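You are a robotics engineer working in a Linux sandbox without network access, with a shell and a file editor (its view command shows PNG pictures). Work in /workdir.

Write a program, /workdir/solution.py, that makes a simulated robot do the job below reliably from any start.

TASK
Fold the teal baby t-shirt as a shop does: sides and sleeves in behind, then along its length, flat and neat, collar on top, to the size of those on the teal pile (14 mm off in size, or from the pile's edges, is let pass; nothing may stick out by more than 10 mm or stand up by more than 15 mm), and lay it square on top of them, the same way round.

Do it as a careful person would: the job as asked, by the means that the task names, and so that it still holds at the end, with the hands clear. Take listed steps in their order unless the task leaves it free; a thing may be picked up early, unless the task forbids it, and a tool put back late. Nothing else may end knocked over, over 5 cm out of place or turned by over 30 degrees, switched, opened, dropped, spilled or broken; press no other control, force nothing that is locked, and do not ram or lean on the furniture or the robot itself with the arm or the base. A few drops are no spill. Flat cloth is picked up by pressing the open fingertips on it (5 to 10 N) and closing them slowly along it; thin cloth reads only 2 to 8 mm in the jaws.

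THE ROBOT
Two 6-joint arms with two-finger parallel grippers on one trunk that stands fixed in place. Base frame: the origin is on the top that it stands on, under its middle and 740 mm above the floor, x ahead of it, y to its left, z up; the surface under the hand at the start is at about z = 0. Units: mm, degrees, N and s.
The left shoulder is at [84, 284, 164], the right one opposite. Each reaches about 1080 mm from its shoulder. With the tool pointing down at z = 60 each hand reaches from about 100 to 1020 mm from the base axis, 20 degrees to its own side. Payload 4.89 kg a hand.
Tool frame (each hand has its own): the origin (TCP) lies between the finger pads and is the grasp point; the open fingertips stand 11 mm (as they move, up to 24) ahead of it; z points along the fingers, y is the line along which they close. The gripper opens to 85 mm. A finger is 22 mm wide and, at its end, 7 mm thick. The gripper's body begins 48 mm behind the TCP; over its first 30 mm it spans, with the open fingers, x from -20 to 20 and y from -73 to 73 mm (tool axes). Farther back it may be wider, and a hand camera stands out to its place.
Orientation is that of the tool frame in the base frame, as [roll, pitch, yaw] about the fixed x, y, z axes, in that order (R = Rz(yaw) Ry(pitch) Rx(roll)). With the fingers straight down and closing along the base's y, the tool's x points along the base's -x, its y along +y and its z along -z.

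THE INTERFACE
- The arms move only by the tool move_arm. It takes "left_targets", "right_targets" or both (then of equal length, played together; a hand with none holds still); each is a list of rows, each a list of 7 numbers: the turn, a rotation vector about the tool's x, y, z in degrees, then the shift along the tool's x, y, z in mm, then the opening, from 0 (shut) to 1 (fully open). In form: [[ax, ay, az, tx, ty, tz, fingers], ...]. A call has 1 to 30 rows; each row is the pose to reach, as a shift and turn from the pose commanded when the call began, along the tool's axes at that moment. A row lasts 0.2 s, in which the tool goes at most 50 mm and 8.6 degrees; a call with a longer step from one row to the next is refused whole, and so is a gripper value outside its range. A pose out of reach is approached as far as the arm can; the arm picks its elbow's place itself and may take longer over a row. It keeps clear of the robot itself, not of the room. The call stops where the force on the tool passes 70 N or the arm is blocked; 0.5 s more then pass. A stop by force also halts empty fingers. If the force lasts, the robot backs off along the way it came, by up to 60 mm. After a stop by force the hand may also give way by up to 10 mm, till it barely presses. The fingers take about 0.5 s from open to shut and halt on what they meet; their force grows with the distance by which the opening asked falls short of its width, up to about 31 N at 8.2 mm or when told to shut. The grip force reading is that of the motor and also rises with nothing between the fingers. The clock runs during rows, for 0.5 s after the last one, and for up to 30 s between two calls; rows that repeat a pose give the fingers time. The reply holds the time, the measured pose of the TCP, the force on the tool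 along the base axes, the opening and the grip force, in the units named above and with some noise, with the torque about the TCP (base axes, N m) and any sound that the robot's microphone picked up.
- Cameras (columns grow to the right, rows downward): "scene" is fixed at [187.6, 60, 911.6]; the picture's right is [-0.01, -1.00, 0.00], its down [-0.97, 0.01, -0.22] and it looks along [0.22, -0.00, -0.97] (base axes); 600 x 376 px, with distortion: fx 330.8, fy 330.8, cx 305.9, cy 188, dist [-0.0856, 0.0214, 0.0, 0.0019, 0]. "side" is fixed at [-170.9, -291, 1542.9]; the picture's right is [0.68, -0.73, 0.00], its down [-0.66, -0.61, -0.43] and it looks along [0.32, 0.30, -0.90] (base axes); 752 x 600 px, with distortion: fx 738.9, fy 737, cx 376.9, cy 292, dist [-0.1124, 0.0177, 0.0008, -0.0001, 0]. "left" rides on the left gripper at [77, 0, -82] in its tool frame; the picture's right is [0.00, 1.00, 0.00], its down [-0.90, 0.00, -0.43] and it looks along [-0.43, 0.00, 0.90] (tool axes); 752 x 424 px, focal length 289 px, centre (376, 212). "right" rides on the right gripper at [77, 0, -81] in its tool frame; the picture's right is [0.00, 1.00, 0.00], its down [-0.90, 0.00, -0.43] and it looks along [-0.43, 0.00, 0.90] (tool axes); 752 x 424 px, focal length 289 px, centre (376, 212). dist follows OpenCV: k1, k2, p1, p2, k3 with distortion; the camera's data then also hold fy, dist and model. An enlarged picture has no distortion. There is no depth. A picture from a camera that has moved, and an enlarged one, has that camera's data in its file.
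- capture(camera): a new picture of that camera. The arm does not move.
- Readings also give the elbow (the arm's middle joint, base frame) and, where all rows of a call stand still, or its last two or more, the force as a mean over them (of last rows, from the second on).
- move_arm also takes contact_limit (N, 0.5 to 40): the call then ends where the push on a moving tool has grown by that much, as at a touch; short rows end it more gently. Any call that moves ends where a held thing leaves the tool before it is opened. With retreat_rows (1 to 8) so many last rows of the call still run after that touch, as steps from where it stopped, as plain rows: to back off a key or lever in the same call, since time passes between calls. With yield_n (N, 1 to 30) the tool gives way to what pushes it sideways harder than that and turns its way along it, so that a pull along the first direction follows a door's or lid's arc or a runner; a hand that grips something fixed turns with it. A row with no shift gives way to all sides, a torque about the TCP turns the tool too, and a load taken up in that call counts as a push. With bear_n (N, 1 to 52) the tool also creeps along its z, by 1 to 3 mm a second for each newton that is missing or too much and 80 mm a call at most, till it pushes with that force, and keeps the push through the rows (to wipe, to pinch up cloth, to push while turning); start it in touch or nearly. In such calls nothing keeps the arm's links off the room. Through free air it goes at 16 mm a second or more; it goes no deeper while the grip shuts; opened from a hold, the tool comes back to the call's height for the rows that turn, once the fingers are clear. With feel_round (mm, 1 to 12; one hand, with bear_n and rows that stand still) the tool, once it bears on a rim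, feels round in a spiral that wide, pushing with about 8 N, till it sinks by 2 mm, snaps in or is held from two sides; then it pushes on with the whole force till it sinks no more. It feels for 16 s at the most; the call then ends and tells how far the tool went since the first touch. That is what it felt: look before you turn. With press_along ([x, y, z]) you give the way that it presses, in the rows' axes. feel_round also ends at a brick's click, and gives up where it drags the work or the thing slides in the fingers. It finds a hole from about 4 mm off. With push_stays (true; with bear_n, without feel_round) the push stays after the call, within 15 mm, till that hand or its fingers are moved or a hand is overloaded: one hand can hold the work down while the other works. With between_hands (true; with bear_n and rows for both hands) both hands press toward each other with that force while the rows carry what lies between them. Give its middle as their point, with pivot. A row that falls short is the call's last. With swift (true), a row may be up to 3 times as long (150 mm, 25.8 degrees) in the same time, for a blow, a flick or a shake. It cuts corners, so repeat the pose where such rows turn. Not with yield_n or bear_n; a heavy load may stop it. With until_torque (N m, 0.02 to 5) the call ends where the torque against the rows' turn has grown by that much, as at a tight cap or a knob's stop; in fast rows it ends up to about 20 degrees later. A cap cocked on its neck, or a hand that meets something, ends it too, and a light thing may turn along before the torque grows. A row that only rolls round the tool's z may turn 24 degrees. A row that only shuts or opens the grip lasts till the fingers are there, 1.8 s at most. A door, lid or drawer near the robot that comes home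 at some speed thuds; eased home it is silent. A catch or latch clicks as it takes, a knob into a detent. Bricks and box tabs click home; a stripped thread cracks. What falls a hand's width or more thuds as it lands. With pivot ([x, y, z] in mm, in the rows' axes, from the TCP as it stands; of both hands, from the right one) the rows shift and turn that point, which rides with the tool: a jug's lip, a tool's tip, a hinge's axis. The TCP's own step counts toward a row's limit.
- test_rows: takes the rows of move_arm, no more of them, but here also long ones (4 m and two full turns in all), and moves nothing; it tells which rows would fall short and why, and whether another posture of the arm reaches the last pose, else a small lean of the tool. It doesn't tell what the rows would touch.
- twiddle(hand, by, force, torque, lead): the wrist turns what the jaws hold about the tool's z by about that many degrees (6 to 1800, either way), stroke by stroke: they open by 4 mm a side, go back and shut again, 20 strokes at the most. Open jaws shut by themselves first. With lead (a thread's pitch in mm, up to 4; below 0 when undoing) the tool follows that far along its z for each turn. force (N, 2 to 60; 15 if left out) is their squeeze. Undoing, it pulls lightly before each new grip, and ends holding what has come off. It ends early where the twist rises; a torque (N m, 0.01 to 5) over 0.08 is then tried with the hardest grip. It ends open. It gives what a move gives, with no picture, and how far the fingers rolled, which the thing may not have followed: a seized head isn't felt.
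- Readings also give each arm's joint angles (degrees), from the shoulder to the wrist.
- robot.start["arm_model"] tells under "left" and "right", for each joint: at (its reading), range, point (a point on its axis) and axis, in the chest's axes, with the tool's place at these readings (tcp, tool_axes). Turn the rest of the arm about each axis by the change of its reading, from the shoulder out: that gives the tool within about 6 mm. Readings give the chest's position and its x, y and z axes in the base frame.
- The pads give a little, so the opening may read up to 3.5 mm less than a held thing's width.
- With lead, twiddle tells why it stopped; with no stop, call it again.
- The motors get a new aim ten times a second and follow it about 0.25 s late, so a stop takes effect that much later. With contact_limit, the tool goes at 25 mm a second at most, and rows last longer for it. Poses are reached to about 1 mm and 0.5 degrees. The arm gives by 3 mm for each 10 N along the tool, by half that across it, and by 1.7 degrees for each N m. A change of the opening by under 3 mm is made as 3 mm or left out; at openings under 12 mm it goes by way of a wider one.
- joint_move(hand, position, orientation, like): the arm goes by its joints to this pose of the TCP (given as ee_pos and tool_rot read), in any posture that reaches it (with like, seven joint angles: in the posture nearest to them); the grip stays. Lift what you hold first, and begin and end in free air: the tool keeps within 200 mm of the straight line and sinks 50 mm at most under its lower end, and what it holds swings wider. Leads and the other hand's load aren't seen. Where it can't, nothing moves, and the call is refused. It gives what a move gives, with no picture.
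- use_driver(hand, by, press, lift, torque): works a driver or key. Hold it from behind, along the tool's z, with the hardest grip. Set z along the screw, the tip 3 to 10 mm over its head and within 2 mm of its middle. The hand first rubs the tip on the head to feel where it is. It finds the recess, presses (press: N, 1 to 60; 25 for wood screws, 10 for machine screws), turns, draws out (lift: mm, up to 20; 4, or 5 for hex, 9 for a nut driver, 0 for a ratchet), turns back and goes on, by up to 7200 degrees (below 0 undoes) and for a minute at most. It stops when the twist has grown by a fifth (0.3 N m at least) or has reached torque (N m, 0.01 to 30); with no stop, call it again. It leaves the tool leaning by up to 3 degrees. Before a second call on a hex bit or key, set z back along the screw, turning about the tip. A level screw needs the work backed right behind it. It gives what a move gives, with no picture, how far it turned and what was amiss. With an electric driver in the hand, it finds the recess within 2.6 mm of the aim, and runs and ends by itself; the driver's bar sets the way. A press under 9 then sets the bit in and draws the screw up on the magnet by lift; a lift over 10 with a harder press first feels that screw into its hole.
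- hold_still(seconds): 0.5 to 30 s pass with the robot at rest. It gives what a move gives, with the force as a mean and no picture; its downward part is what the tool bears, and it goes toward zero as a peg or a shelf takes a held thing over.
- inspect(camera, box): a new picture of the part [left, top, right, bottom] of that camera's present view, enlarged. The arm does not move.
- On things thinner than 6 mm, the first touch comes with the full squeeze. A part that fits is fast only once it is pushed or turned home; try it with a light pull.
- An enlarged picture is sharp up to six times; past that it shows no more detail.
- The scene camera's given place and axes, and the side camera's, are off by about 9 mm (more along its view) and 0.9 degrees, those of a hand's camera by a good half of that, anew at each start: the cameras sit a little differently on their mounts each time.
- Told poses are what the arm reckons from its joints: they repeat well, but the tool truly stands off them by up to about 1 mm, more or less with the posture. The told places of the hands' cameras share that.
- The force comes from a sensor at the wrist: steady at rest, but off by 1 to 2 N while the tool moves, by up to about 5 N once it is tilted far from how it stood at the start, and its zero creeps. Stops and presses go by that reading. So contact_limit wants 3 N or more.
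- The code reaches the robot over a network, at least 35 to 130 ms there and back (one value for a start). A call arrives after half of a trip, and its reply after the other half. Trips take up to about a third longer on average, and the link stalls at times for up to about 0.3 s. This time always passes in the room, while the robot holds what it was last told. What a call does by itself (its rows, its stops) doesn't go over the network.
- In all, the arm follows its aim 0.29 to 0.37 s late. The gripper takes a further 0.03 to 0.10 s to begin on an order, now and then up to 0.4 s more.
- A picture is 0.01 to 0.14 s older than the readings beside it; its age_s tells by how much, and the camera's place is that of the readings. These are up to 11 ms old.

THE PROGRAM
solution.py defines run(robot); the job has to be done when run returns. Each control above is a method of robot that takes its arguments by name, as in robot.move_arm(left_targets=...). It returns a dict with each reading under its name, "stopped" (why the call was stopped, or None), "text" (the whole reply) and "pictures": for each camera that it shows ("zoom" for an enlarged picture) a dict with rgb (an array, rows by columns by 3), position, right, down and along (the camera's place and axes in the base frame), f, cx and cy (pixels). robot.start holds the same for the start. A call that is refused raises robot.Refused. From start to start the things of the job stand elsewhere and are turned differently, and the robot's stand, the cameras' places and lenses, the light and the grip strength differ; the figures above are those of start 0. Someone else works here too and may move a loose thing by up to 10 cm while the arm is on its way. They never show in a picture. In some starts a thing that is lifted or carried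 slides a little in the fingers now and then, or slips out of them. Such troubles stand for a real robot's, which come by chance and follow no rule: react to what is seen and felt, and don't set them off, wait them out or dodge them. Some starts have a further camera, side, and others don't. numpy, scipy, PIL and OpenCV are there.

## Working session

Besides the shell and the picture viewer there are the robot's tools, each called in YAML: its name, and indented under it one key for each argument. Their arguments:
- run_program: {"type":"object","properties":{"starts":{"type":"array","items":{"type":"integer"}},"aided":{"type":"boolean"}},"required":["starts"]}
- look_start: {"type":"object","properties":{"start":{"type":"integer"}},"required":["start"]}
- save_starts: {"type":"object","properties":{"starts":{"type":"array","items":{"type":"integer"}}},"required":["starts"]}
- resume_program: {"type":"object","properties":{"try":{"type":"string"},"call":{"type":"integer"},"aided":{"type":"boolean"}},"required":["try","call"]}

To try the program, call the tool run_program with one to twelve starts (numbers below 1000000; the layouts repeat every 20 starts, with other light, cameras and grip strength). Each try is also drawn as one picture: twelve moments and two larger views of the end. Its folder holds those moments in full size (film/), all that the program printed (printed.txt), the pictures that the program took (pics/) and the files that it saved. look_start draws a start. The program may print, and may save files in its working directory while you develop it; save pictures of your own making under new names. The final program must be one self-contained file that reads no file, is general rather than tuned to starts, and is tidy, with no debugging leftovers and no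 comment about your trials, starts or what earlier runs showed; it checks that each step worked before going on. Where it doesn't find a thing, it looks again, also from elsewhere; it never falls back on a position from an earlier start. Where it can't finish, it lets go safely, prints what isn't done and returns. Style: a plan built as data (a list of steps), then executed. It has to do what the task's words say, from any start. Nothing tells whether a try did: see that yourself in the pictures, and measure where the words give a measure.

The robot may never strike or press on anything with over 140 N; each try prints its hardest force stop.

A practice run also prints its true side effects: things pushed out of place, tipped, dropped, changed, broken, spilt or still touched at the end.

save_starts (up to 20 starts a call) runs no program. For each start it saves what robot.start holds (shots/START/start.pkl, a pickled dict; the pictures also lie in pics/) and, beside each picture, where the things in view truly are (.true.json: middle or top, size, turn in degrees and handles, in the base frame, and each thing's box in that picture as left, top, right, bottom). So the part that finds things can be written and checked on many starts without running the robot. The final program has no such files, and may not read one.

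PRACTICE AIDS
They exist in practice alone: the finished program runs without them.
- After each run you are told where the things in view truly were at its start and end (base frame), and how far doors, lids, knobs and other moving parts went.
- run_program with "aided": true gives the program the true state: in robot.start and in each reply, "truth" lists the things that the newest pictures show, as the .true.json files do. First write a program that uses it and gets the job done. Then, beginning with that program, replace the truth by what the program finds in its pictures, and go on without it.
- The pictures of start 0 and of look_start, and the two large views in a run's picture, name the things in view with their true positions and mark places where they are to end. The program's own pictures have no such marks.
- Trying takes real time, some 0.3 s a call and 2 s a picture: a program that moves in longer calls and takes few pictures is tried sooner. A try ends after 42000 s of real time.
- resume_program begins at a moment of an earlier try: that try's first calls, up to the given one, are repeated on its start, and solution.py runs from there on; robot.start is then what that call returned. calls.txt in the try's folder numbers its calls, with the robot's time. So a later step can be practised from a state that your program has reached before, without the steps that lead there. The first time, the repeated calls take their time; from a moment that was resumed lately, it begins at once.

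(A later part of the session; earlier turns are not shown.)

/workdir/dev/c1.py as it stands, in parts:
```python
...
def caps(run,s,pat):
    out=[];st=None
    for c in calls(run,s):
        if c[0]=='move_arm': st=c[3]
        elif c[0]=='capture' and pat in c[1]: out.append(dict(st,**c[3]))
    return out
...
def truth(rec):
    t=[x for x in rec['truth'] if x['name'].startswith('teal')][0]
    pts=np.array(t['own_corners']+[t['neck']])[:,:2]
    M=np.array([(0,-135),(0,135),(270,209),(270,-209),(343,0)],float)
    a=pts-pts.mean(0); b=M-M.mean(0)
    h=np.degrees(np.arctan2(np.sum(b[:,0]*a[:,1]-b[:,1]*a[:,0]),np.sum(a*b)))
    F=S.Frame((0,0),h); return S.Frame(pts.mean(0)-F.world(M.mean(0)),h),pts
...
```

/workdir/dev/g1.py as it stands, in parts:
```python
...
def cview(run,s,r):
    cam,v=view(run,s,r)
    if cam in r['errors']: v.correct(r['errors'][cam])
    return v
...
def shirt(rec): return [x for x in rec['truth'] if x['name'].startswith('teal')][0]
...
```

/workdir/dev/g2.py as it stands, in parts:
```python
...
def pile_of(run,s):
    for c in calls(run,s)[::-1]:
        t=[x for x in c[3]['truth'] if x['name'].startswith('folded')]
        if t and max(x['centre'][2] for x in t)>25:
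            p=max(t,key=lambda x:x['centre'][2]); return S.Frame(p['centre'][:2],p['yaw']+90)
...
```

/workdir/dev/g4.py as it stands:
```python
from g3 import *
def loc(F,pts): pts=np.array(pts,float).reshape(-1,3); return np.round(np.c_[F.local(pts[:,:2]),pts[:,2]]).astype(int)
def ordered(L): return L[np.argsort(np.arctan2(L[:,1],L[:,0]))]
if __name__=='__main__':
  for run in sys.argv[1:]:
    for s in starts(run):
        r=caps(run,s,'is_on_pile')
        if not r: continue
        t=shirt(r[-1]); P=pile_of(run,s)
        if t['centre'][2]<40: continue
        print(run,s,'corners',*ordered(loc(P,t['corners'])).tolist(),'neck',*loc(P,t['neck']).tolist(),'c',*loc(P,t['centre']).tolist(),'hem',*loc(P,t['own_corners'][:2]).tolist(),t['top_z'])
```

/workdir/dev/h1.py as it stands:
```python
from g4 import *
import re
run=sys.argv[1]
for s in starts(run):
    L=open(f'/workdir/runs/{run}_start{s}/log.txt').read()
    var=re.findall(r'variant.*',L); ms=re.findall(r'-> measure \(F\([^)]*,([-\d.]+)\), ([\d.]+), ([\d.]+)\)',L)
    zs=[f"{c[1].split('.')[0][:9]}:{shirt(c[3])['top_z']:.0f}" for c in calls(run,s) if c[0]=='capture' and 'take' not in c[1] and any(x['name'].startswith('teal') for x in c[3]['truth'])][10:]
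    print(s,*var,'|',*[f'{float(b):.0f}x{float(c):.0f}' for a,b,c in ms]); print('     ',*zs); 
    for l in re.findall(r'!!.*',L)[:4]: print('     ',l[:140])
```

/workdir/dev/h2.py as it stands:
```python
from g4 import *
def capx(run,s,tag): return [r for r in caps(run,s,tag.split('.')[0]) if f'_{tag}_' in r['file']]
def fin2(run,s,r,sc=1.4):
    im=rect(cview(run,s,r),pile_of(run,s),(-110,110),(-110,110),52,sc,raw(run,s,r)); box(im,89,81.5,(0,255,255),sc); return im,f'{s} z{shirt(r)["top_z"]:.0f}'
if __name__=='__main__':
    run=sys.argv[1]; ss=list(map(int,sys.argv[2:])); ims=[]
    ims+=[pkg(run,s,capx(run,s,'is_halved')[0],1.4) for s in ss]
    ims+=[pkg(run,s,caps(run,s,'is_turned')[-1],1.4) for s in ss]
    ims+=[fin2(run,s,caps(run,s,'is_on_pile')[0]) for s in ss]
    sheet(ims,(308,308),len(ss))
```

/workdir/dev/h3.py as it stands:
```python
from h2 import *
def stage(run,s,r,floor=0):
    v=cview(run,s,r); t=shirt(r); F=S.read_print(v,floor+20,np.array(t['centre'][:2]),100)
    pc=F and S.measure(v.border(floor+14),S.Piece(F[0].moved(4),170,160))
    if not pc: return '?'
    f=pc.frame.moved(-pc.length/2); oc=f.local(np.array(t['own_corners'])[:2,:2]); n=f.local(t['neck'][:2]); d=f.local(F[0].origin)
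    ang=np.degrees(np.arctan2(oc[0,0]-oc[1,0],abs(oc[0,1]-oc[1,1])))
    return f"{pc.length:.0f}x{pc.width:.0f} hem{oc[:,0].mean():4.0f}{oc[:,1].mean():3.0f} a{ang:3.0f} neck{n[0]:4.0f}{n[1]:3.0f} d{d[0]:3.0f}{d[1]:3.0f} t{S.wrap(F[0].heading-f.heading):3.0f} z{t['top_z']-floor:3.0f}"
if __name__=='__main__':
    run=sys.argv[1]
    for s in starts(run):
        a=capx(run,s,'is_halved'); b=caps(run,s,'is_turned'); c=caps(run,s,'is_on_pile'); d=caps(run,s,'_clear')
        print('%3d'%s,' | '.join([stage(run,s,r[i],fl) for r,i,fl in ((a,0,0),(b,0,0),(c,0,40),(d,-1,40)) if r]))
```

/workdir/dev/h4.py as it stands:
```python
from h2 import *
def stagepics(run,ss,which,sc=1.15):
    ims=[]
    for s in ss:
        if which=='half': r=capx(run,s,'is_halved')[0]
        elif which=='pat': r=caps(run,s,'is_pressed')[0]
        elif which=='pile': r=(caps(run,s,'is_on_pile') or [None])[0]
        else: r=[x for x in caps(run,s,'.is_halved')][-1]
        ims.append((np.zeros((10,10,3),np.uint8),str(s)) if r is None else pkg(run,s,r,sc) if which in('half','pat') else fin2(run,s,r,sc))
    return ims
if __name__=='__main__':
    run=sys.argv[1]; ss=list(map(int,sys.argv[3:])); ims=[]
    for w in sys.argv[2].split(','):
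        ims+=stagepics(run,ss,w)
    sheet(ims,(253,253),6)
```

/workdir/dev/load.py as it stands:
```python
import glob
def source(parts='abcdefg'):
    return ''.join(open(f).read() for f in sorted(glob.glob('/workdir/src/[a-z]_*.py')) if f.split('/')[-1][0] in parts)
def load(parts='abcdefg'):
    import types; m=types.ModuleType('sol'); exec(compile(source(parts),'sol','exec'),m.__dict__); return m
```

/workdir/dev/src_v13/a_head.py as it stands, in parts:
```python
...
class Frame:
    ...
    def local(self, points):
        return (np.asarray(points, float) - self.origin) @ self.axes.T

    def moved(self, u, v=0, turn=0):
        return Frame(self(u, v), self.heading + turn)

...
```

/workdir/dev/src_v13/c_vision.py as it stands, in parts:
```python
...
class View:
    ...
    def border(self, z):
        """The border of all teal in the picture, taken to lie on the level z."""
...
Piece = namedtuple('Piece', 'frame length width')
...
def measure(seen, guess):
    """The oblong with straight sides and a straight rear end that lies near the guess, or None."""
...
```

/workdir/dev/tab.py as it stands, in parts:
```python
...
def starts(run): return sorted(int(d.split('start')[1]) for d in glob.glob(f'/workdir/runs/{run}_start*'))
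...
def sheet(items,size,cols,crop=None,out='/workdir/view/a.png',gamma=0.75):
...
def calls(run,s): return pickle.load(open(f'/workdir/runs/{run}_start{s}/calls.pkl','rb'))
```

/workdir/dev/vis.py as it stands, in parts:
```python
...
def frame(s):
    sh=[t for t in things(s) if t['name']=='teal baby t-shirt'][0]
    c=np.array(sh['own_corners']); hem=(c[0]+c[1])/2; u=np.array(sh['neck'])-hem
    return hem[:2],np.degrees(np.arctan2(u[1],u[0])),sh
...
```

```bash
cd /workdir/dev; export OMP_NUM_THREADS=1; python h1.py 014; cat > h6.py <<'E'
from h2 import *
import re
run=sys.argv[1]
for s in starts(run):
    L=open(f'/workdir/runs/{run}_start{s}/log.txt').read(); print(s,*re.findall(r'variant.*',L))
    P=pile_of(run,s); C=calls(run,s); i0=next(i for i,c in enumerate(C) if 'release' in c[1])
    for c in C[i0:]:
        if c[0]!='capture': continue
        t=shirt(c[3]); co=ordered(loc(P,t['corners']))
        print('   ',c[1][:12].ljust(12),'c',*loc(P,t['centre']).tolist(),'neck',loc(P,t['neck'])[0,:2].tolist(),'hem',*loc(P,t['own_corners'][:2]).tolist(),'corners',*co[:,:2].tolist(),t['top_z'])
E
python h6.py 014
```

```text
120 variant 0 0 | 354x148 163x149 165x149 166x149 169x154 170x156 170x156 168x157 169x157 169x156
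      side_is_i:18 side_is_i:27 is_halved:34 is_turned:33 is_presse:31 lay_on_pi:31 lay_on_pi:245 <lambda>:72 is_presse:70 _nudges:70 _nudges:68 _nudges:69
121 variant 1 0 | 354x150 165x156 169x156 170x157 170x155 171x162 171x163 170x163 171x163 171x161
      side_is_i:21 side_is_i:25 is_halved:40 is_turned:40 is_presse:28 lay_on_pi:28 lay_on_pi:232 <lambda>:73 is_presse:73 _nudges:72 _nudges:71 _nudges:72
122 variant 0 1 | 354x149 170x152 170x152 171x151 170x155 174x156 173x156 172x156 172x157 172x157
      side_is_i:21 side_is_i:27 is_halved:36 is_turned:34 is_presse:31 lay_on_pi:31 lay_on_pi:239 <lambda>:71 is_presse:71 _nudges:70 _nudges:69 _nudges:68
124 variant 1 1 | 354x152 166x156 167x154 168x154 169x155 171x159 170x160 168x160 168x161 168x160
      side_is_i:26 side_is_i:29 is_halved:35 is_turned:34 is_presse:28 lay_on_pi:28 lay_on_pi:240 <lambda>:69 is_presse:68 _nudges:68 _nudges:68 _nudges:68
125 variant 0 1 | 354x152 165x158 166x157 167x157 170x155 170x160 170x161 169x160 169x162 169x162
      side_is_i:24 side_is_i:33 is_halved:39 is_turned:39 is_presse:30 lay_on_pi:30 lay_on_pi:244 <lambda>:70 is_presse:70 _nudges:69 _nudges:69 _nudges:69
126 variant 1 1 | 354x152 170x158 174x156 176x158 169x154
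      side_is_i:26 side_is_i:27 is_halved:51 is_turned:47 is_presse:33 lay_on_pi:33 lay_on_pi:235 <lambda>:76 <lambda>:76 <lambda>:76 <lambda>:76 <lambda>:76 <lambda>:76 <lambda>:76 <lambda>:76 <lambda>:76
      !! let_go Trouble('the shirt is not to be made out')
      !! let_go Trouble('the shirt is not to be made out')
      !! let_go Trouble('the shirt is not to be made out')
      !! let_go None
127 variant 0 0 | 353x149 167x153 168x154 170x154 170x156 173x156 172x156 170x157 171x156 171x156
      side_is_i:25 side_is_i:26 is_halved:34 is_turned:31 is_presse:27 lay_on_pi:27 lay_on_pi:233 <lambda>:69 is_presse:69 _nudges:69 _nudges:68 _nudges:68
130 variant 1 0 | 355x150 164x151 165x152 166x152 170x155 169x155 168x154 166x154 165x155 166x154
      side_is_i:20 side_is_i:26 is_halved:36 is_turned:34 is_presse:32 lay_on_pi:32 lay_on_pi:242 <lambda>:72 is_presse:71 _nudges:71 _nudges:70 _nudges:71
131 variant 0 0 | 354x150 167x151 167x152 168x154 170x156 175x157 175x158 176x159 175x158 175x158
      side_is_i:20 side_is_i:29 is_halved:39 is_turned:38 is_presse:37 lay_on_pi:37 lay_on_pi:238 <lambda>:71 is_presse:71 _nudges:70 _nudges:70 _nudges:71
132 variant 0 1 | 354x151 171x153 172x154 174x156 170x155 178x161 174x161 174x161 174x162 175x161
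      side_is_i:19 side_is_i:27 is_halved:36 is_turned:34 is_presse:29 lay_on_pi:29 lay_on_pi:229 <lambda>:71 is_presse:72 _nudges:70 _nudges:70 _nudges:69 _nudges:70
133 variant 1 0 | 354x152 168x154 169x155 171x156 170x156 175x160 174x160 172x161 172x161 172x160
      side_is_i:25 side_is_i:29 is_halved:35 is_turned:34 is_presse:28 lay_on_pi:28 lay_on_pi:239 <lambda>:70 is_presse:68 _nudges:68 _nudges:66 _nudges:68
138 variant 1 1 | 354x153 167x157 168x157 169x158 170x156 173x160 172x160 170x161 170x162 169x161
      side_is_i:24 side_is_i:29 is_halved:41 is_turned:40 is_presse:30 lay_on_pi:30 lay_on_pi:234 <lambda>:71 is_presse:71 _nudges:70 _nudges:69 _nudges:69
120 variant 0 0
    <lambda>.is_ c [-6, 4, 51] neck [68, 4] hem [88, 29, 50] [82, -30, 50] corners [-85, -66] [84, -77] [90, 75] [-78, 78] 72.0
    is_pressed.i c [-6, 4, 51] neck [68, 4] hem [88, 29, 50] [82, -30, 50] corners [-85, -66] [84, -79] [89, 77] [-78, 78] 70.0
    _nudges.is_h c [-9, 4, 51] neck [63, 4] hem [84, 29, 51] [80, -31, 50] corners [-85, -67] [82, -79] [84, 78] [-79, 78] 70.0
    _nudges.is_h c [-7, 4, 51] neck [67, 8] hem [85, 31, 51] [83, -27, 50] corners [-84, -66] [86, -75] [84, 79] [-79, 78] 68.0
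    _nudges.is_h c [-7, 4, 50] neck [67, 9] hem [85, 32, 51] [83, -27, 50] corners [-84, -67] [86, -75] [83, 79] [-79, 76] 69.0
121 variant 1 0
    <lambda>.is_ c [-5, 5, 51] neck [65, 5] hem [96, 26, 47] [87, -38, 52] corners [-86, -62] [83, -84] [96, 70] [-72, 79] 73.0
    is_pressed.i c [-5, 5, 51] neck [66, 5] hem [95, 27, 47] [86, -38, 52] corners [-86, -62] [84, -86] [96, 69] [-72, 79] 73.0
    _nudges.is_h c [-8, 5, 51] neck [62, 5] hem [92, 27, 50] [82, -39, 52] corners [-87, -62] [79, -86] [94, 69] [-74, 79] 72.0
    _nudges.is_h c [-5, 6, 50] neck [65, 8] hem [95, 30, 49] [85, -35, 52] corners [-85, -63] [82, -83] [94, 71] [-73, 79] 71.0
    _nudges.is_h c [-6, 3, 51] neck [65, 7] hem [93, 30, 50] [85, -35, 52] corners [-83, -67] [84, -83] [91, 72] [-77, 75] 72.0
122 variant 0 1
    <lambda>.is_ c [-7, 11, 51] neck [60, 1] hem [91, 34, 51] [86, -25, 53] corners [-92, -55] [84, -72] [91, 80] [-72, 87] 71.0
    is_pressed.i c [-7, 11, 51] neck [60, 0] hem [91, 34, 50] [86, -26, 53] corners [-92, -55] [82, -74] [91, 81] [-72, 87] 71.0
    _nudges.is_h c [-9, 11, 51] neck [57, 0] hem [89, 35, 50] [83, -26, 52] corners [-93, -55] [78, -75] [90, 81] [-73, 87] 70.0
    _nudges.is_h c [-8, 12, 51] neck [59, 1] hem [90, 35, 50] [83, -26, 52] corners [-92, -54] [78, -74] [90, 81] [-73, 87] 69.0
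    _nudges.is_h c [-8, 12, 51] neck [59, 0] hem [90, 35, 50] [83, -26, 52] corners [-92, -54] [78, -74] [90, 81] [-73, 87] 68.0
124 variant 1 1
    <lambda>.is_ c [-10, 1, 51] neck [61, 6] hem [87, 36, 50] [83, -30, 51] corners [-82, -78] [85, -74] [85, 78] [-80, 77] 69.0
    is_pressed.i c [-10, 1, 51] neck [61, 5] hem [87, 35, 50] [83, -30, 51] corners [-81, -78] [86, -76] [85, 78] [-80, 77] 68.0
    _nudges.is_h c [-13, 1, 51] neck [57, 4] hem [83, 34, 51] [78, -31, 51] corners [-83, -78] [81, -78] [82, 78] [-81, 77] 68.0
    _nudges.is_h c [-12, 2, 51] neck [59, 7] hem [83, 34, 51] [79, -30, 51] corners [-83, -78] [81, -77] [81, 78] [-81, 77] 68.0
    _nudges.is_h c [-13, 0, 51] neck [58, 7] hem [81, 35, 51] [78, -29, 51] corners [-83, -79] [82, -78] [77, 79] [-84, 73] 68.0
125 variant 0 1
    <lambda>.is_ c [-9, 2, 51] neck [65, 2] hem [83, 37, 51] [83, -22, 51] corners [-85, -72] [88, -68] [83, 83] [-82, 80] 70.0
    is_pressed.i c [-9, 2, 51] neck [65, 1] hem [83, 37, 51] [83, -22, 51] corners [-85, -72] [87, -69] [83, 84] [-82, 80] 70.0
    _nudges.is_h c [-10, 3, 51] neck [64, 0] hem [82, 38, 51] [81, -23, 51] corners [-86, -71] [84, -70] [82, 85] [-82, 80] 69.0
    _nudges.is_h c [-9, 3, 51] neck [68, 4] hem [82, 39, 51] [82, -22, 51] corners [-83, -71] [85, -69] [82, 86] [-81, 81] 69.0
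    _nudges.is_h c [-9, 3, 51] neck [67, 6] hem [81, 40, 50] [82, -22, 51] corners [-83, -72] [85, -69] [79, 89] [-82, 80] 69.0
126 variant 1 1
    <lambda>.is_ c [-14, 2, 52] neck [49, 2] hem [87, 38, 52] [89, -19, 52] corners [-78, -81] [94, -65] [81, 82] [-92, 66] 76.0
    <lambda>.is_ c [-14, 2, 52] neck [49, 2] hem [87, 38, 52] [89, -19, 52] corners [-78, -81] [94, -65] [81, 82] [-92, 66] 76.0
    <lambda>.is_ c [-14, 2, 52] neck [49, 2] hem [87, 38, 52] [89, -19, 52] corners [-78, -81] [94, -65] [81, 82] [-92, 66] 76.0
    <lambda>.is_ c [-14, 2, 52] neck [49, 2] hem [87, 38, 52] [89, -19, 52] corners [-78, -81] [94, -65] [81, 82] [-92, 66] 76.0
    <lambda>.is_ c [-14, 2, 52] neck [49, 2] hem [87, 38, 52] [89, -19, 52] corners [-78, -81] [94, -65] [81, 82] [-92, 66] 76.0
    <lambda>.is_ c [-14, 2, 52] neck [49, 2] hem [87, 38, 52] [89, -19, 52] corners [-78, -81] [94, -65] [81, 82] [-92, 66] 76.0
    <lambda>.is_ c [-14, 2, 52] neck [49, 2] hem [87, 38, 52] [89, -19, 52] corners [-78, -81] [94, -65] [81, 82] [-92, 66] 76.0
    <lambda>.is_ c [-14, 2, 52] neck [49, 2] hem [87, 38, 52] [89, -19, 52] corners [-78, -81] [94, -65] [81, 82] [-92, 66] 76.0
    <lambda>.is_ c [-14, 2, 52] neck [49, 2] hem [87, 38, 52] [89, -19, 52] corners [-78, -81] [94, -65] [81, 82] [-92, 66] 76.0
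127 variant 0 0
    <lambda>.is_ c [-13, 3, 51] neck [61, 3] hem [84, 37, 51] [81, -28, 52] corners [-88, -72] [83, -76] [85, 83] [-87, 73] 69.0
    is_pressed.i c [-13, 2, 51] neck [61, 2] hem [84, 37, 51] [81, -28, 52] corners [-87, -72] [84, -76] [84, 83] [-87, 72] 69.0
    _nudges.is_h c [-16, 3, 50] neck [56, 3] hem [80, 37, 51] [76, -28, 52] corners [-90, -72] [79, -76] [80, 83] [-88, 73] 69.0
    _nudges.is_h c [-14, 4, 50] neck [61, 8] hem [81, 38, 51] [79, -23, 51] corners [-86, -72] [85, -71] [80, 84] [-88, 73] 68.0
    _nudges.is_h c [-15, 3, 50] neck [61, 8] hem [79, 39, 51] [79, -23, 51] corners [-86, -74] [85, -71] [78, 85] [-90, 71] 68.0
130 variant 1 0
    <lambda>.is_ c [-6, 6, 51] neck [68, 3] hem [87, 35, 51] [83, -29, 50] corners [-85, -63] [83, -76] [89, 79] [-69, 79] 72.0
    is_pressed.i c [-6, 6, 51] neck [69, 2] hem [87, 35, 51] [83, -29, 50] corners [-85, -63] [84, -76] [90, 80] [-69, 79] 71.0
    _nudges.is_h c [-9, 6, 51] neck [64, 2] hem [84, 36, 51] [79, -28, 50] corners [-86, -63] [79, -76] [85, 82] [-71, 78] 71.0
    _nudges.is_h c [-8, 8, 51] neck [67, 6] hem [85, 36, 51] [81, -25, 50] corners [-85, -63] [82, -74] [85, 82] [-71, 78] 70.0
    _nudges.is_h c [-7, 7, 51] neck [67, 6] hem [84, 38, 51] [81, -25, 50] corners [-85, -63] [82, -74] [83, 83] [-71, 78] 71.0
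131 variant 0 0
    <lambda>.is_ c [-11, 3, 51] neck [61, 7] hem [86, 35, 51] [83, -28, 53] corners [-86, -73] [84, -75] [83, 79] [-85, 71] 71.0
    is_pressed.i c [-10, 2, 51] neck [61, 7] hem [86, 34, 51] [83, -28, 53] corners [-86, -73] [84, -77] [83, 79] [-84, 71] 71.0
    _nudges.is_h c [-14, 2, 51] neck [56, 7] hem [81, 34, 51] [78, -29, 52] corners [-88, -73] [79, -77] [78, 79] [-86, 71] 70.0
    _nudges.is_h c [-12, 4, 51] neck [60, 11] hem [83, 35, 51] [81, -24, 52] corners [-86, -73] [84, -72] [80, 80] [-86, 71] 70.0
    _nudges.is_h c [-12, 4, 51] neck [60, 11] hem [81, 37, 51] [81, -24, 52] corners [-86, -74] [85, -73] [78, 81] [-87, 71] 71.0
132 variant 0 1
    <lambda>.is_ c [-12, 4, 51] neck [55, 3] hem [88, 33, 51] [87, -31, 54] corners [-88, -69] [85, -78] [89, 76] [-88, 75] 71.0
    is_pressed.i c [-7, 3, 51] neck [58, 4] hem [92, 34, 51] [90, -30, 53] corners [-80, -70] [90, -78] [88, 76] [-81, 73] 72.0
    _nudges.is_h c [-11, 4, 51] neck [53, 5] hem [88, 35, 52] [85, -30, 53] corners [-85, -70] [86, -78] [85, 77] [-85, 74] 70.0
    _nudges.is_h c [-11, 4, 51] neck [53, 5] hem [88, 35, 52] [85, -30, 53] corners [-85, -70] [86, -78] [85, 77] [-85, 74] 70.0
    _nudges.is_h c [-10, 5, 51] neck [56, 9] hem [89, 35, 52] [86, -29, 53] corners [-84, -69] [87, -78] [86, 76] [-85, 74] 69.0
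    _nudges.is_h c [-11, 4, 51] neck [55, 9] hem [87, 37, 52] [86, -29, 53] corners [-84, -70] [88, -77] [82, 78] [-87, 73] 70.0
133 variant 1 0
    <lambda>.is_ c [-9, 1, 51] neck [66, 3] hem [86, 27, 50] [82, -36, 53] corners [-90, -71] [79, -82] [88, 69] [-83, 74] 70.0
    is_pressed.i c [-9, 1, 50] neck [65, 2] hem [87, 26, 51] [81, -36, 53] corners [-90, -71] [78, -84] [88, 69] [-83, 74] 68.0
    _nudges.is_h c [-11, 1, 50] neck [62, 3] hem [83, 26, 50] [78, -37, 53] corners [-91, -70] [74, -84] [84, 69] [-84, 74] 68.0
    _nudges.is_h c [-11, 2, 50] neck [65, 7] hem [83, 26, 51] [82, -33, 52] corners [-90, -71] [79, -80] [84, 69] [-84, 74] 66.0
    _nudges.is_h c [-10, 1, 50] neck [64, 7] hem [81, 27, 51] [81, -33, 52] corners [-89, -72] [79, -80] [82, 71] [-85, 72] 68.0
138 variant 1 1
    <lambda>.is_ c [-14, 3, 51] neck [57, 5] hem [84, 31, 51] [82, -32, 52] corners [-89, -72] [78, -81] [85, 77] [-80, 80] 71.0
    is_pressed.i c [-14, 2, 51] neck [57, 5] hem [84, 30, 51] [82, -32, 52] corners [-89, -72] [80, -82] [85, 77] [-79, 80] 71.0
    _nudges.is_h c [-18, 3, 51] neck [53, 5] hem [80, 31, 51] [78, -32, 52] corners [-89, -72] [75, -81] [81, 78] [-82, 79] 70.0
    _nudges.is_h c [-16, 4, 51] neck [55, 10] hem [79, 32, 51] [78, -30, 51] corners [-89, -72] [77, -80] [81, 78] [-82, 80] 69.0
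    _nudges.is_h c [-17, 4, 51] neck [55, 8] hem [78, 34, 51] [78, -30, 51] corners [-89, -72] [77, -80] [77, 80] [-84, 79] 69.0
```

```bash
cd /workdir/dev; export OMP_NUM_THREADS=1; python - <<'E'
from h4 import *
run='014'; ss=starts(run); ims=[]
ims+=stagepics(run,ss,'half')
for s in ss:
    C=calls(run,s); i0=next(i for i,c in enumerate(C) if 'release' in c[1])
    cs=[c[3] for c in C[i0:] if c[0]=='capture']; ims.append(fin2(run,s,cs[0 if s==126 else 1],1.15))
sheet(ims,(253,253),6)
E
grep -A12 "flatten.pat\|flatten.bear" ../runs/014_start132/log.txt | sed 's/ q \[.*//' | cut -c1-150 | tail -24; grep -A14 -m1 "<lambda>" ../runs/014_start126/log.txt | cut -c1-200
```

```text
     l [347.6, -275.9, 106.8] [-171.7, 14.8, 86.3] F [-1.3, 0.1, -0.7] w 23.4
     r [339.2, -404.2, 107.7] [172.3, -4.8, -94.1] F [-0.2, 0.2, 0.2] w 24.1
[83 flatten.bear_on] t=160.7 wall=3433 rows=3 stop=None
     l [350.4, -276.6, 77.2] [-171.7, 14.9, 86.4] F [-0.8, -0.3, -0.3] w 23.4
     r [339.6, -404.0, 77.5] [171.8, -5.4, -94.1] F [-0.5, -0.2, 0.6] w 24.1
[84 bear_on.press] t=162.3 wall=3506 rows=4 stop=None
     l [351.1, -281.3, 68.8] [-172.7, 15.1, 86.2] F [4.9, 0.5, 12.5] w 24.5
     r [340.2, -405.2, 69.3] [172.4, -5.4, -94.2] F [4.7, 0.1, 9.7] w 24.5
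[85 bear_on.press] t=163.4 wall=3575 rows=2 stop=None
     l [348.1, -277.7, 68.7] [-171.8, 15.5, 86.4] F [2.8, -4.7, 10.2] w 24.1
     r [339.7, -405.0, 69.3] [172.0, -4.8, -94.5] F [5.2, -1.7, 10.6] w 24.8
[86 flatten.bear_on] t=164.6 wall=3624 rows=2 stop=None
     l [348.1, -275.2, 101.8] [-171.1, 14.5, 86.6] F [-0.9, -1.0, -1.4] w 23.4
     r [336.3, -403.2, 103.7] [171.4, -4.8, -94.4] F [0.2, 0.0, -0.3] w 24.1
[87 is_pressed.is_halved] t=168.4 wall=3635 rows=15 stop=None
     l [327.1, 299.8, 211.4] [179.7, 0.0, 135.2] F [0.3, -0.3, 0.3] w 84.7
     r [288.2, -283.0, 192.8] [179.9, -12.5, -89.7] F [0.1, 0.0, -0.4] w 85.0
<88 is_pressed.is_halved right> 
  -> read_print (F(266.4,-342.3,-6.8), 35.9)
  -> measure (F(293.9,-340.4,-5.0), 174.3, 160.7)
  -> carry_out None
nudge (-8, 0, 0)
[89 _nudges.bear_on] t=172.4 wall=3648 rows=15 stop=None
     l [313.6, -274.3, 104.1] [-166.1, 23.8, 88.0] F [-1.1, -0.4, -1.8] w 49.7
[80 <lambda>.is_halved] t=155.0 wall=3239 rows=15 stop=None
     l [330.2, 299.6, 209.8] [-179.6, 0.0, 134.8] F [-0.2, 0.0, 0.6] w 84.7 q [-3.2, -31.3, 0.0, 132.3, 100.7, 89.8, -48.4]
     r [280.0, -299.2, 193.5] [179.6, -12.3, -89.9] F [-0.5, -0.6, 0.0] w 85.1 q [9.4, -33.7, 0.0, 136.0, 99.8, 102.1, -80.4]
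<81 <lambda>.is_halved right> 
  -> read_print (F(231.6,-362.1,4.1), 36.2)
  -> measure None
[82 <lambda>.is_halved] t=156.6 wall=3246 rows=3 stop=None
     l [330.2, 300.7, 211.1] [179.9, 0.2, 135.3] F [-0.1, 0.2, 0.3] w 84.7 q [-3.3, -31.7, 0.0, 132.4, 101.0, 89.9, -48.0]
     r [280.3, -299.0, 163.1] [-179.9, -12.7, -90.0] F [-0.9, -0.7, 0.6] w 85.1 q [9.9, -32.2, 0.0, 140.1, 105.8, 102.6, -79.9]
<83 <lambda>.is_halved right> 
  -> read_print (F(231.0,-362.1,3.9), 36.3)
  -> measure None
[84 <lambda>.is_halved] t=158.4 wall=3252 rows=4 stop=None
     l [330.4, 299.8, 210.9] [179.6, -0.2, 134.8] F [0.1, 0.5, 0.0] w 84.7 q [-2.6, -31.3, 0.0, 132.3, 101.1, 90.4, -47.8]
     r [279.3, -299.4, 233.3] [-179.8, -12.7, -90.1] F [-0.6, -0.4, -0.3] w 85.1 q [9.9, -35.2, 0.0, 130.8, 93.6, 102.5, -79.9]Traceback (most recent call last):
  File "<stdin>", line 6, in <module>
  File "/workdir/dev/h2.py", line 4, in fin2
    im=rect(cview(run,s,r),pile_of(run,s),(-110,110),(-110,110),52,sc,raw(run,s,r)); box(im,89,81.5,(0,255,255),sc); return im,f'{s} z{shirt(r)["top_z"]:.0f}'
            ~~~~~^^^^^^^^^
  File "/workdir/dev/g1.py", line 3, in cview
    cam,v=view(run,s,r)
          ~~~~^^^^^^^^^
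  File "/workdir/dev/c1.py", line 15, in view
    return cam,rig.view(cam,pic)
               ~~~~~~~~^^^^^^^^^
  File "sol", line 542, in view
  File "sol", line 465, in tool
KeyError: 'right_ee_pos'
```

View /workdir/view/a.png

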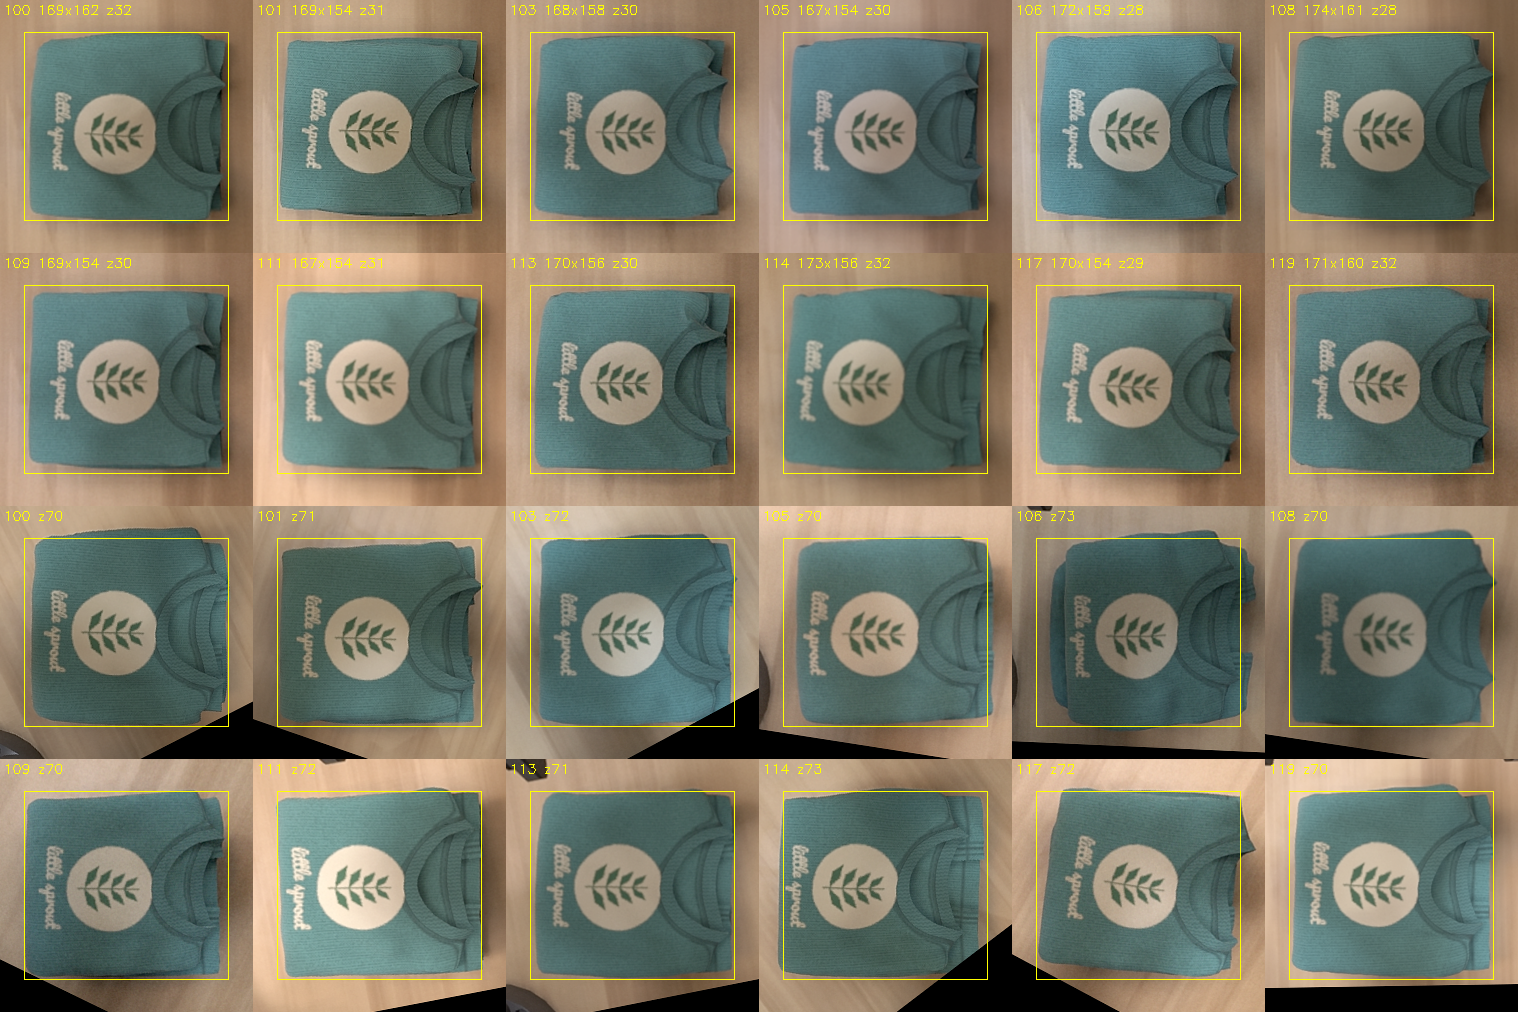

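```bash
cd /workdir/dev; export OMP_NUM_THREADS=1; sed -n 1,25p c1.py; python - <<'E'
from h4 import *
run='014'; ss=starts(run); ims=[]
ims+=stagepics(run,ss,'half')
for s in ss:
    r=caps(run,s,'lambda')[0] if s==126 else caps(run,s,'is_pressed')[-1]
    ims.append(fin2(run,s,r,1.15))
sheet(ims,(253,253),6)
E
```

```text
import sys,cv2,numpy as np
from tab import *
from load import load
S=load('abcd')
def caps(run,s,pat):
    out=[];st=None
    for c in calls(run,s):
        if c[0]=='move_arm': st=c[3]
        elif c[0]=='capture' and pat in c[1]: out.append(dict(st,**c[3]))
    return out
def view(run,s,rec,hide=True):
    pic=dict(rec['pic']); pic['rgb']=cv2.imread(f'/workdir/runs/{run}_start{s}/'+rec['file'])[:,:,::-1]
    cam=rec['file'].split('_')[-1][:-4]
    rig=S.Rig.__new__(S.Rig); rig.state=rec; rig.camera_errors={h:np.zeros(6) for h in S.HANDS}
    return cam,rig.view(cam,pic)
def truth(rec):
    t=[x for x in rec['truth'] if x['name'].startswith('teal')][0]
    pts=np.array(t['own_corners']+[t['neck']])[:,:2]
    M=np.array([(0,-135),(0,135),(270,209),(270,-209),(343,0)],float)
    a=pts-pts.mean(0); b=M-M.mean(0)
    h=np.degrees(np.arctan2(np.sum(b[:,0]*a[:,1]-b[:,1]*a[:,0]),np.sum(a*b)))
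    F=S.Frame((0,0),h); return S.Frame(pts.mean(0)-F.world(M.mean(0)),h),pts
def fs(F): return f'({F.origin[0]:.1f},{F.origin[1]:.1f},{F.heading:.2f})'
if __name__=='__main__':
  for s in starts('008'):
```

View /workdir/view/a.png

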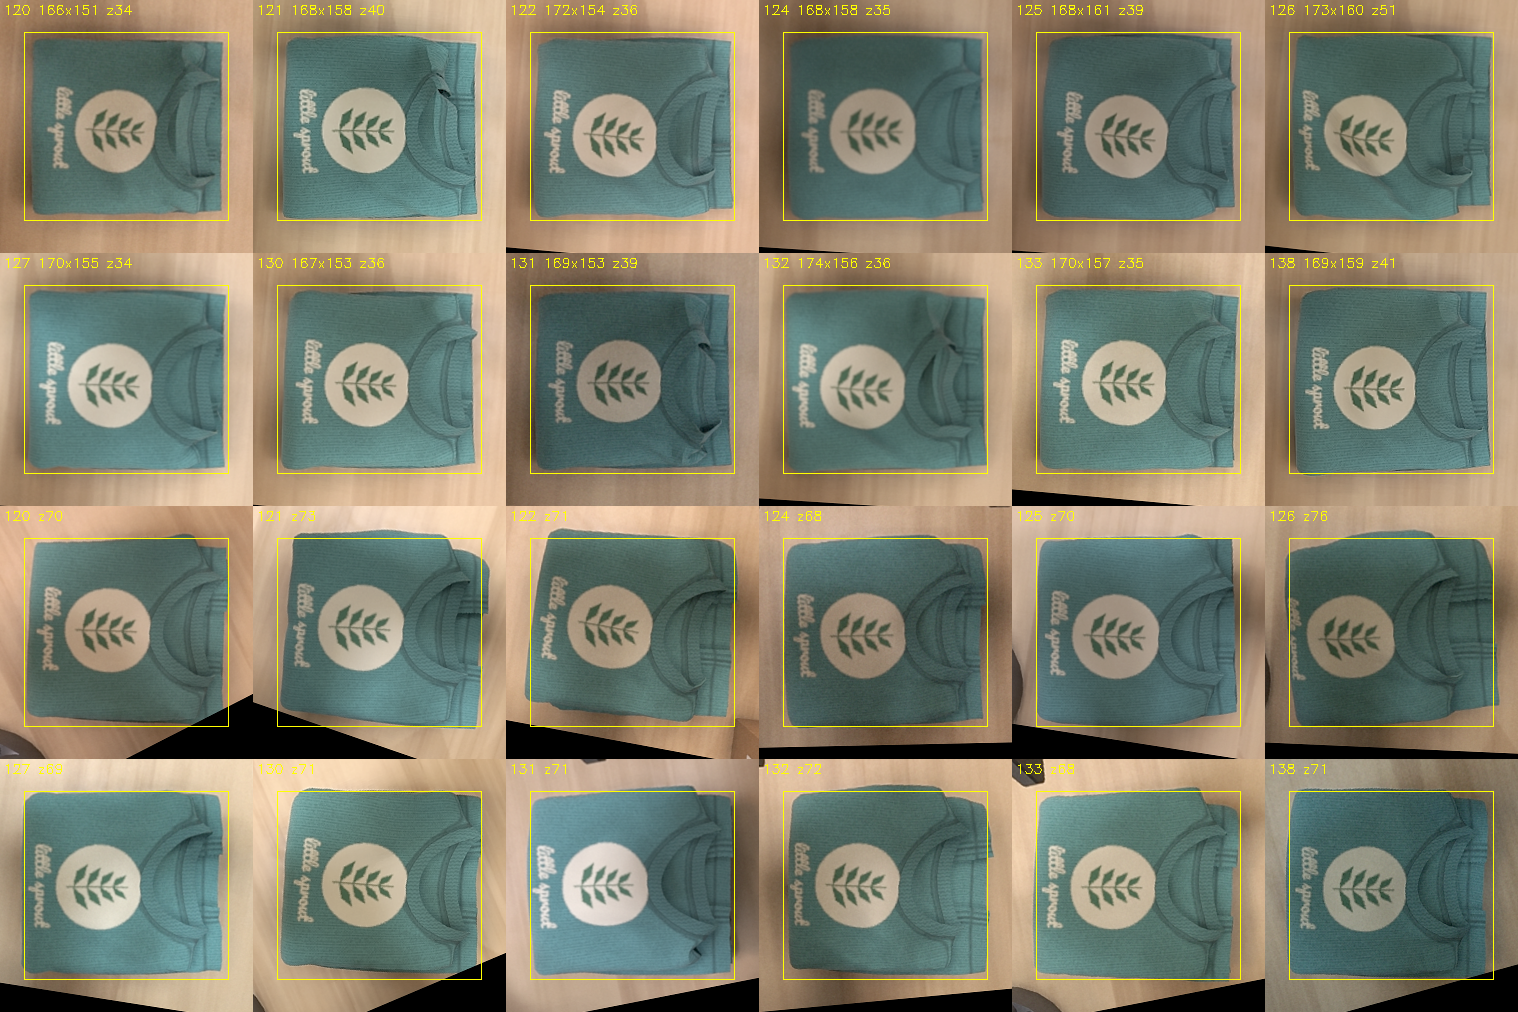

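```bash
cd /workdir/dev; export OMP_NUM_THREADS=1; cat > h7.py <<'E'
from h3 import *
import re
for run in sys.argv[1:]:
  for s in starts(run):
    C=calls(run,s); i0=next(i for i,c in enumerate(C) if 'halve' in c[1]); i1=next(i for i,c in enumerate(C) if c[1]=='is_halved')
    ms=[c[3] for c in C[i0:i1] if c[0]=='move_arm']
    L=open(f'/workdir/runs/{run}_start{s}/log.txt').read()
    st=caps(run,s,'side_is_in')[-1]; T,_=truth(caps(run,s,'true_cam')[-1]); strip=S.measure(cview(run,s,st).border(3),S.Piece(T.moved(177),355,152))
    tk=re.findall(r'-> take \{left: \(\[([-\d.]+), ([-\d.]+)\].*right: \(\[([-\d.]+), ([-\d.]+)\]',L)[2]; e=strip.frame.local(np.array(tk,float).reshape(2,2))
    print(run,'%3d'%s,'edge',e.round().astype(int).tolist(),'gap',[(round(m['left_grip_width'],1),round(m['right_grip_width'],1)) for m in ms[-3:-1]],len(ms),'z0',shirt(st)['top_z'],stage(run,s,capx(run,s,'is_halved')[0]))
E
python h7.py 013 014
```

```text
013 100 edge [[165, 68], [161, -68]] gap [(3.6, 2.5), (3.6, 2.5)] 6 z0 28.0 164x162 hem 160  4 a -5 neck 156 -6 d 73 -8 t -1 z 41
013 101 edge [[165, 68], [162, -68]] gap [(4.4, 4.0), (4.0, 2.4)] 6 z0 28.0 163x152 hem 158  1 a  1 neck 151 -7 d 76 -4 t -5 z 37
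013 103 edge [[164, 68], [161, -68]] gap [(3.2, 2.0), (3.2, 2.0)] 6 z0 27.0 161x156 hem 154 -1 a -2 neck 142 -1 d 78 -5 t -3 z 39
013 105 edge [[164, 68], [161, -68]] gap [(3.6, 4.3), (3.3, 2.3)] 6 z0 27.0 162x152 hem 155  2 a -3 neck 144 -3 d 76 -4 t -4 z 37
013 106 edge [[165, 68], [162, -68]] gap [(3.2, 3.2), (3.2, 2.8)] 6 z0 29.0 168x157 hem 155  1 a -4 neck 159 -2 d 78 -3 t -3 z 35
013 108 edge [[164, 68], [161, -69]] gap [(3.2, 2.3), (3.2, 2.3)] 6 z0 25.0 170x159 hem 154  1 a  3 neck 162 -0 d 79 -4 t -2 z 38
013 109 edge [[164, 68], [162, -68]] gap [(3.2, 3.5), (3.2, 1.9)] 6 z0 25.0 164x152 hem 162  2 a -6 neck 151  0 d 76 -2 t -4 z 37
013 111 edge [[165, 68], [162, -68]] gap [(3.2, 2.8), (3.2, 2.4)] 6 z0 27.0 163x151 hem 159  1 a -4 neck 154 -3 d 72 -3 t -2 z 35
013 113 edge [[165, 68], [161, -68]] gap [(3.1, 4.7), (2.8, 2.5)] 6 z0 27.0 164x154 hem 162  4 a  3 neck 156 -3 d 74 -3 t -2 z 36
013 114 edge [[164, 68], [162, -68]] gap [(4.1, 4.1), (4.1, 4.1)] 6 z0 27.0 167x154 hem 163  5 a  1 neck 153 -7 d 69 -4 t -4 z 36
013 117 edge [[165, 68], [162, -68]] gap [(3.1, 1.9), (3.1, 1.9)] 6 z0 29.0 164x151 hem 157  3 a -2 neck 143 -6 d 78 -6 t -7 z 36
013 119 edge [[164, 68], [163, -68]] gap [(4.5, 2.6), (3.8, 2.6)] 6 z0 29.0 168x157 hem 156  6 a  3 neck 154 -2 d 74 -2 t -2 z 35
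014 120 edge [[165, 68], [162, -68]] gap [(2.9, 2.1), (2.9, 2.1)] 6 z0 27.0 163x149 hem 160 -0 a  0 neck 151 -5 d 73 -3 t -5 z 34
014 121 edge [[165, 68], [162, -68]] gap [(2.7, 2.3), (2.7, 2.3)] 6 z0 25.0 165x156 hem 163 -1 a  5 neck 150  2 d 70 -3 t  0 z 40
014 122 edge [[166, 68], [161, -68]] gap [(3.6, 2.8), (3.2, 2.4)] 6 z0 27.0 170x152 hem 165  2 a -4 neck 149-10 d 70 -7 t -6 z 36
014 124 edge [[166, 68], [162, -68]] gap [(4.1, 1.7), (3.7, 1.7)] 6 z0 29.0 166x156 hem 162 -0 a -1 neck 154 -6 d 72 -4 t -2 z 35
014 125 edge [[164, 68], [161, -68]] gap [(4.4, 2.4), (4.1, 2.4)] 6 z0 33.0 165x158 hem 159  5 a  2 neck 153 -8 d 72 -8 t -5 z 39
014 126 edge [[164, 68], [162, -68]] gap [(3.3, 3.5), (2.9, 2.0)] 7 z0 27.0 170x158 hem 165  6 a  4 neck 146 -9 d 64 -7 t  0 z 51
014 127 edge [[165, 68], [162, -68]] gap [(3.2, 1.5), (3.2, 1.5)] 6 z0 26.0 167x153 hem 162  0 a  1 neck 155 -6 d 70 -5 t -3 z 34
014 130 edge [[165, 68], [162, -68]] gap [(4.0, 2.9), (4.0, 2.4)] 6 z0 26.0 164x151 hem 156 -1 a -0 neck 152 -5 d 71 -4 t -5 z 36
014 131 edge [[165, 68], [162, -68]] gap [(2.4, 2.4), (2.4, 2.4)] 6 z0 29.0 167x151 hem 165 -1 a -1 neck 153 -2 d 72 -1 t -4 z 39
014 132 edge [[165, 68], [161, -68]] gap [(4.9, 4.5), (3.8, 3.5)] 6 z0 27.0 171x153 hem 166 -4 a -5 neck 142 -3 d 66 -6 t -2 z 36
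014 133 edge [[165, 68], [161, -68]] gap [(3.9, 2.8), (3.7, 2.8)] 6 z0 29.0 168x154 hem 164 -3 a -1 neck 154 -3 d 72 -2 t -4 z 35
014 138 edge [[165, 68], [161, -68]] gap [(3.1, 2.5), (3.1, 2.5)] 6 z0 29.0 167x157 hem 166  0 a -1 neck 151 -1 d 69 -6 t -2 z 41
```

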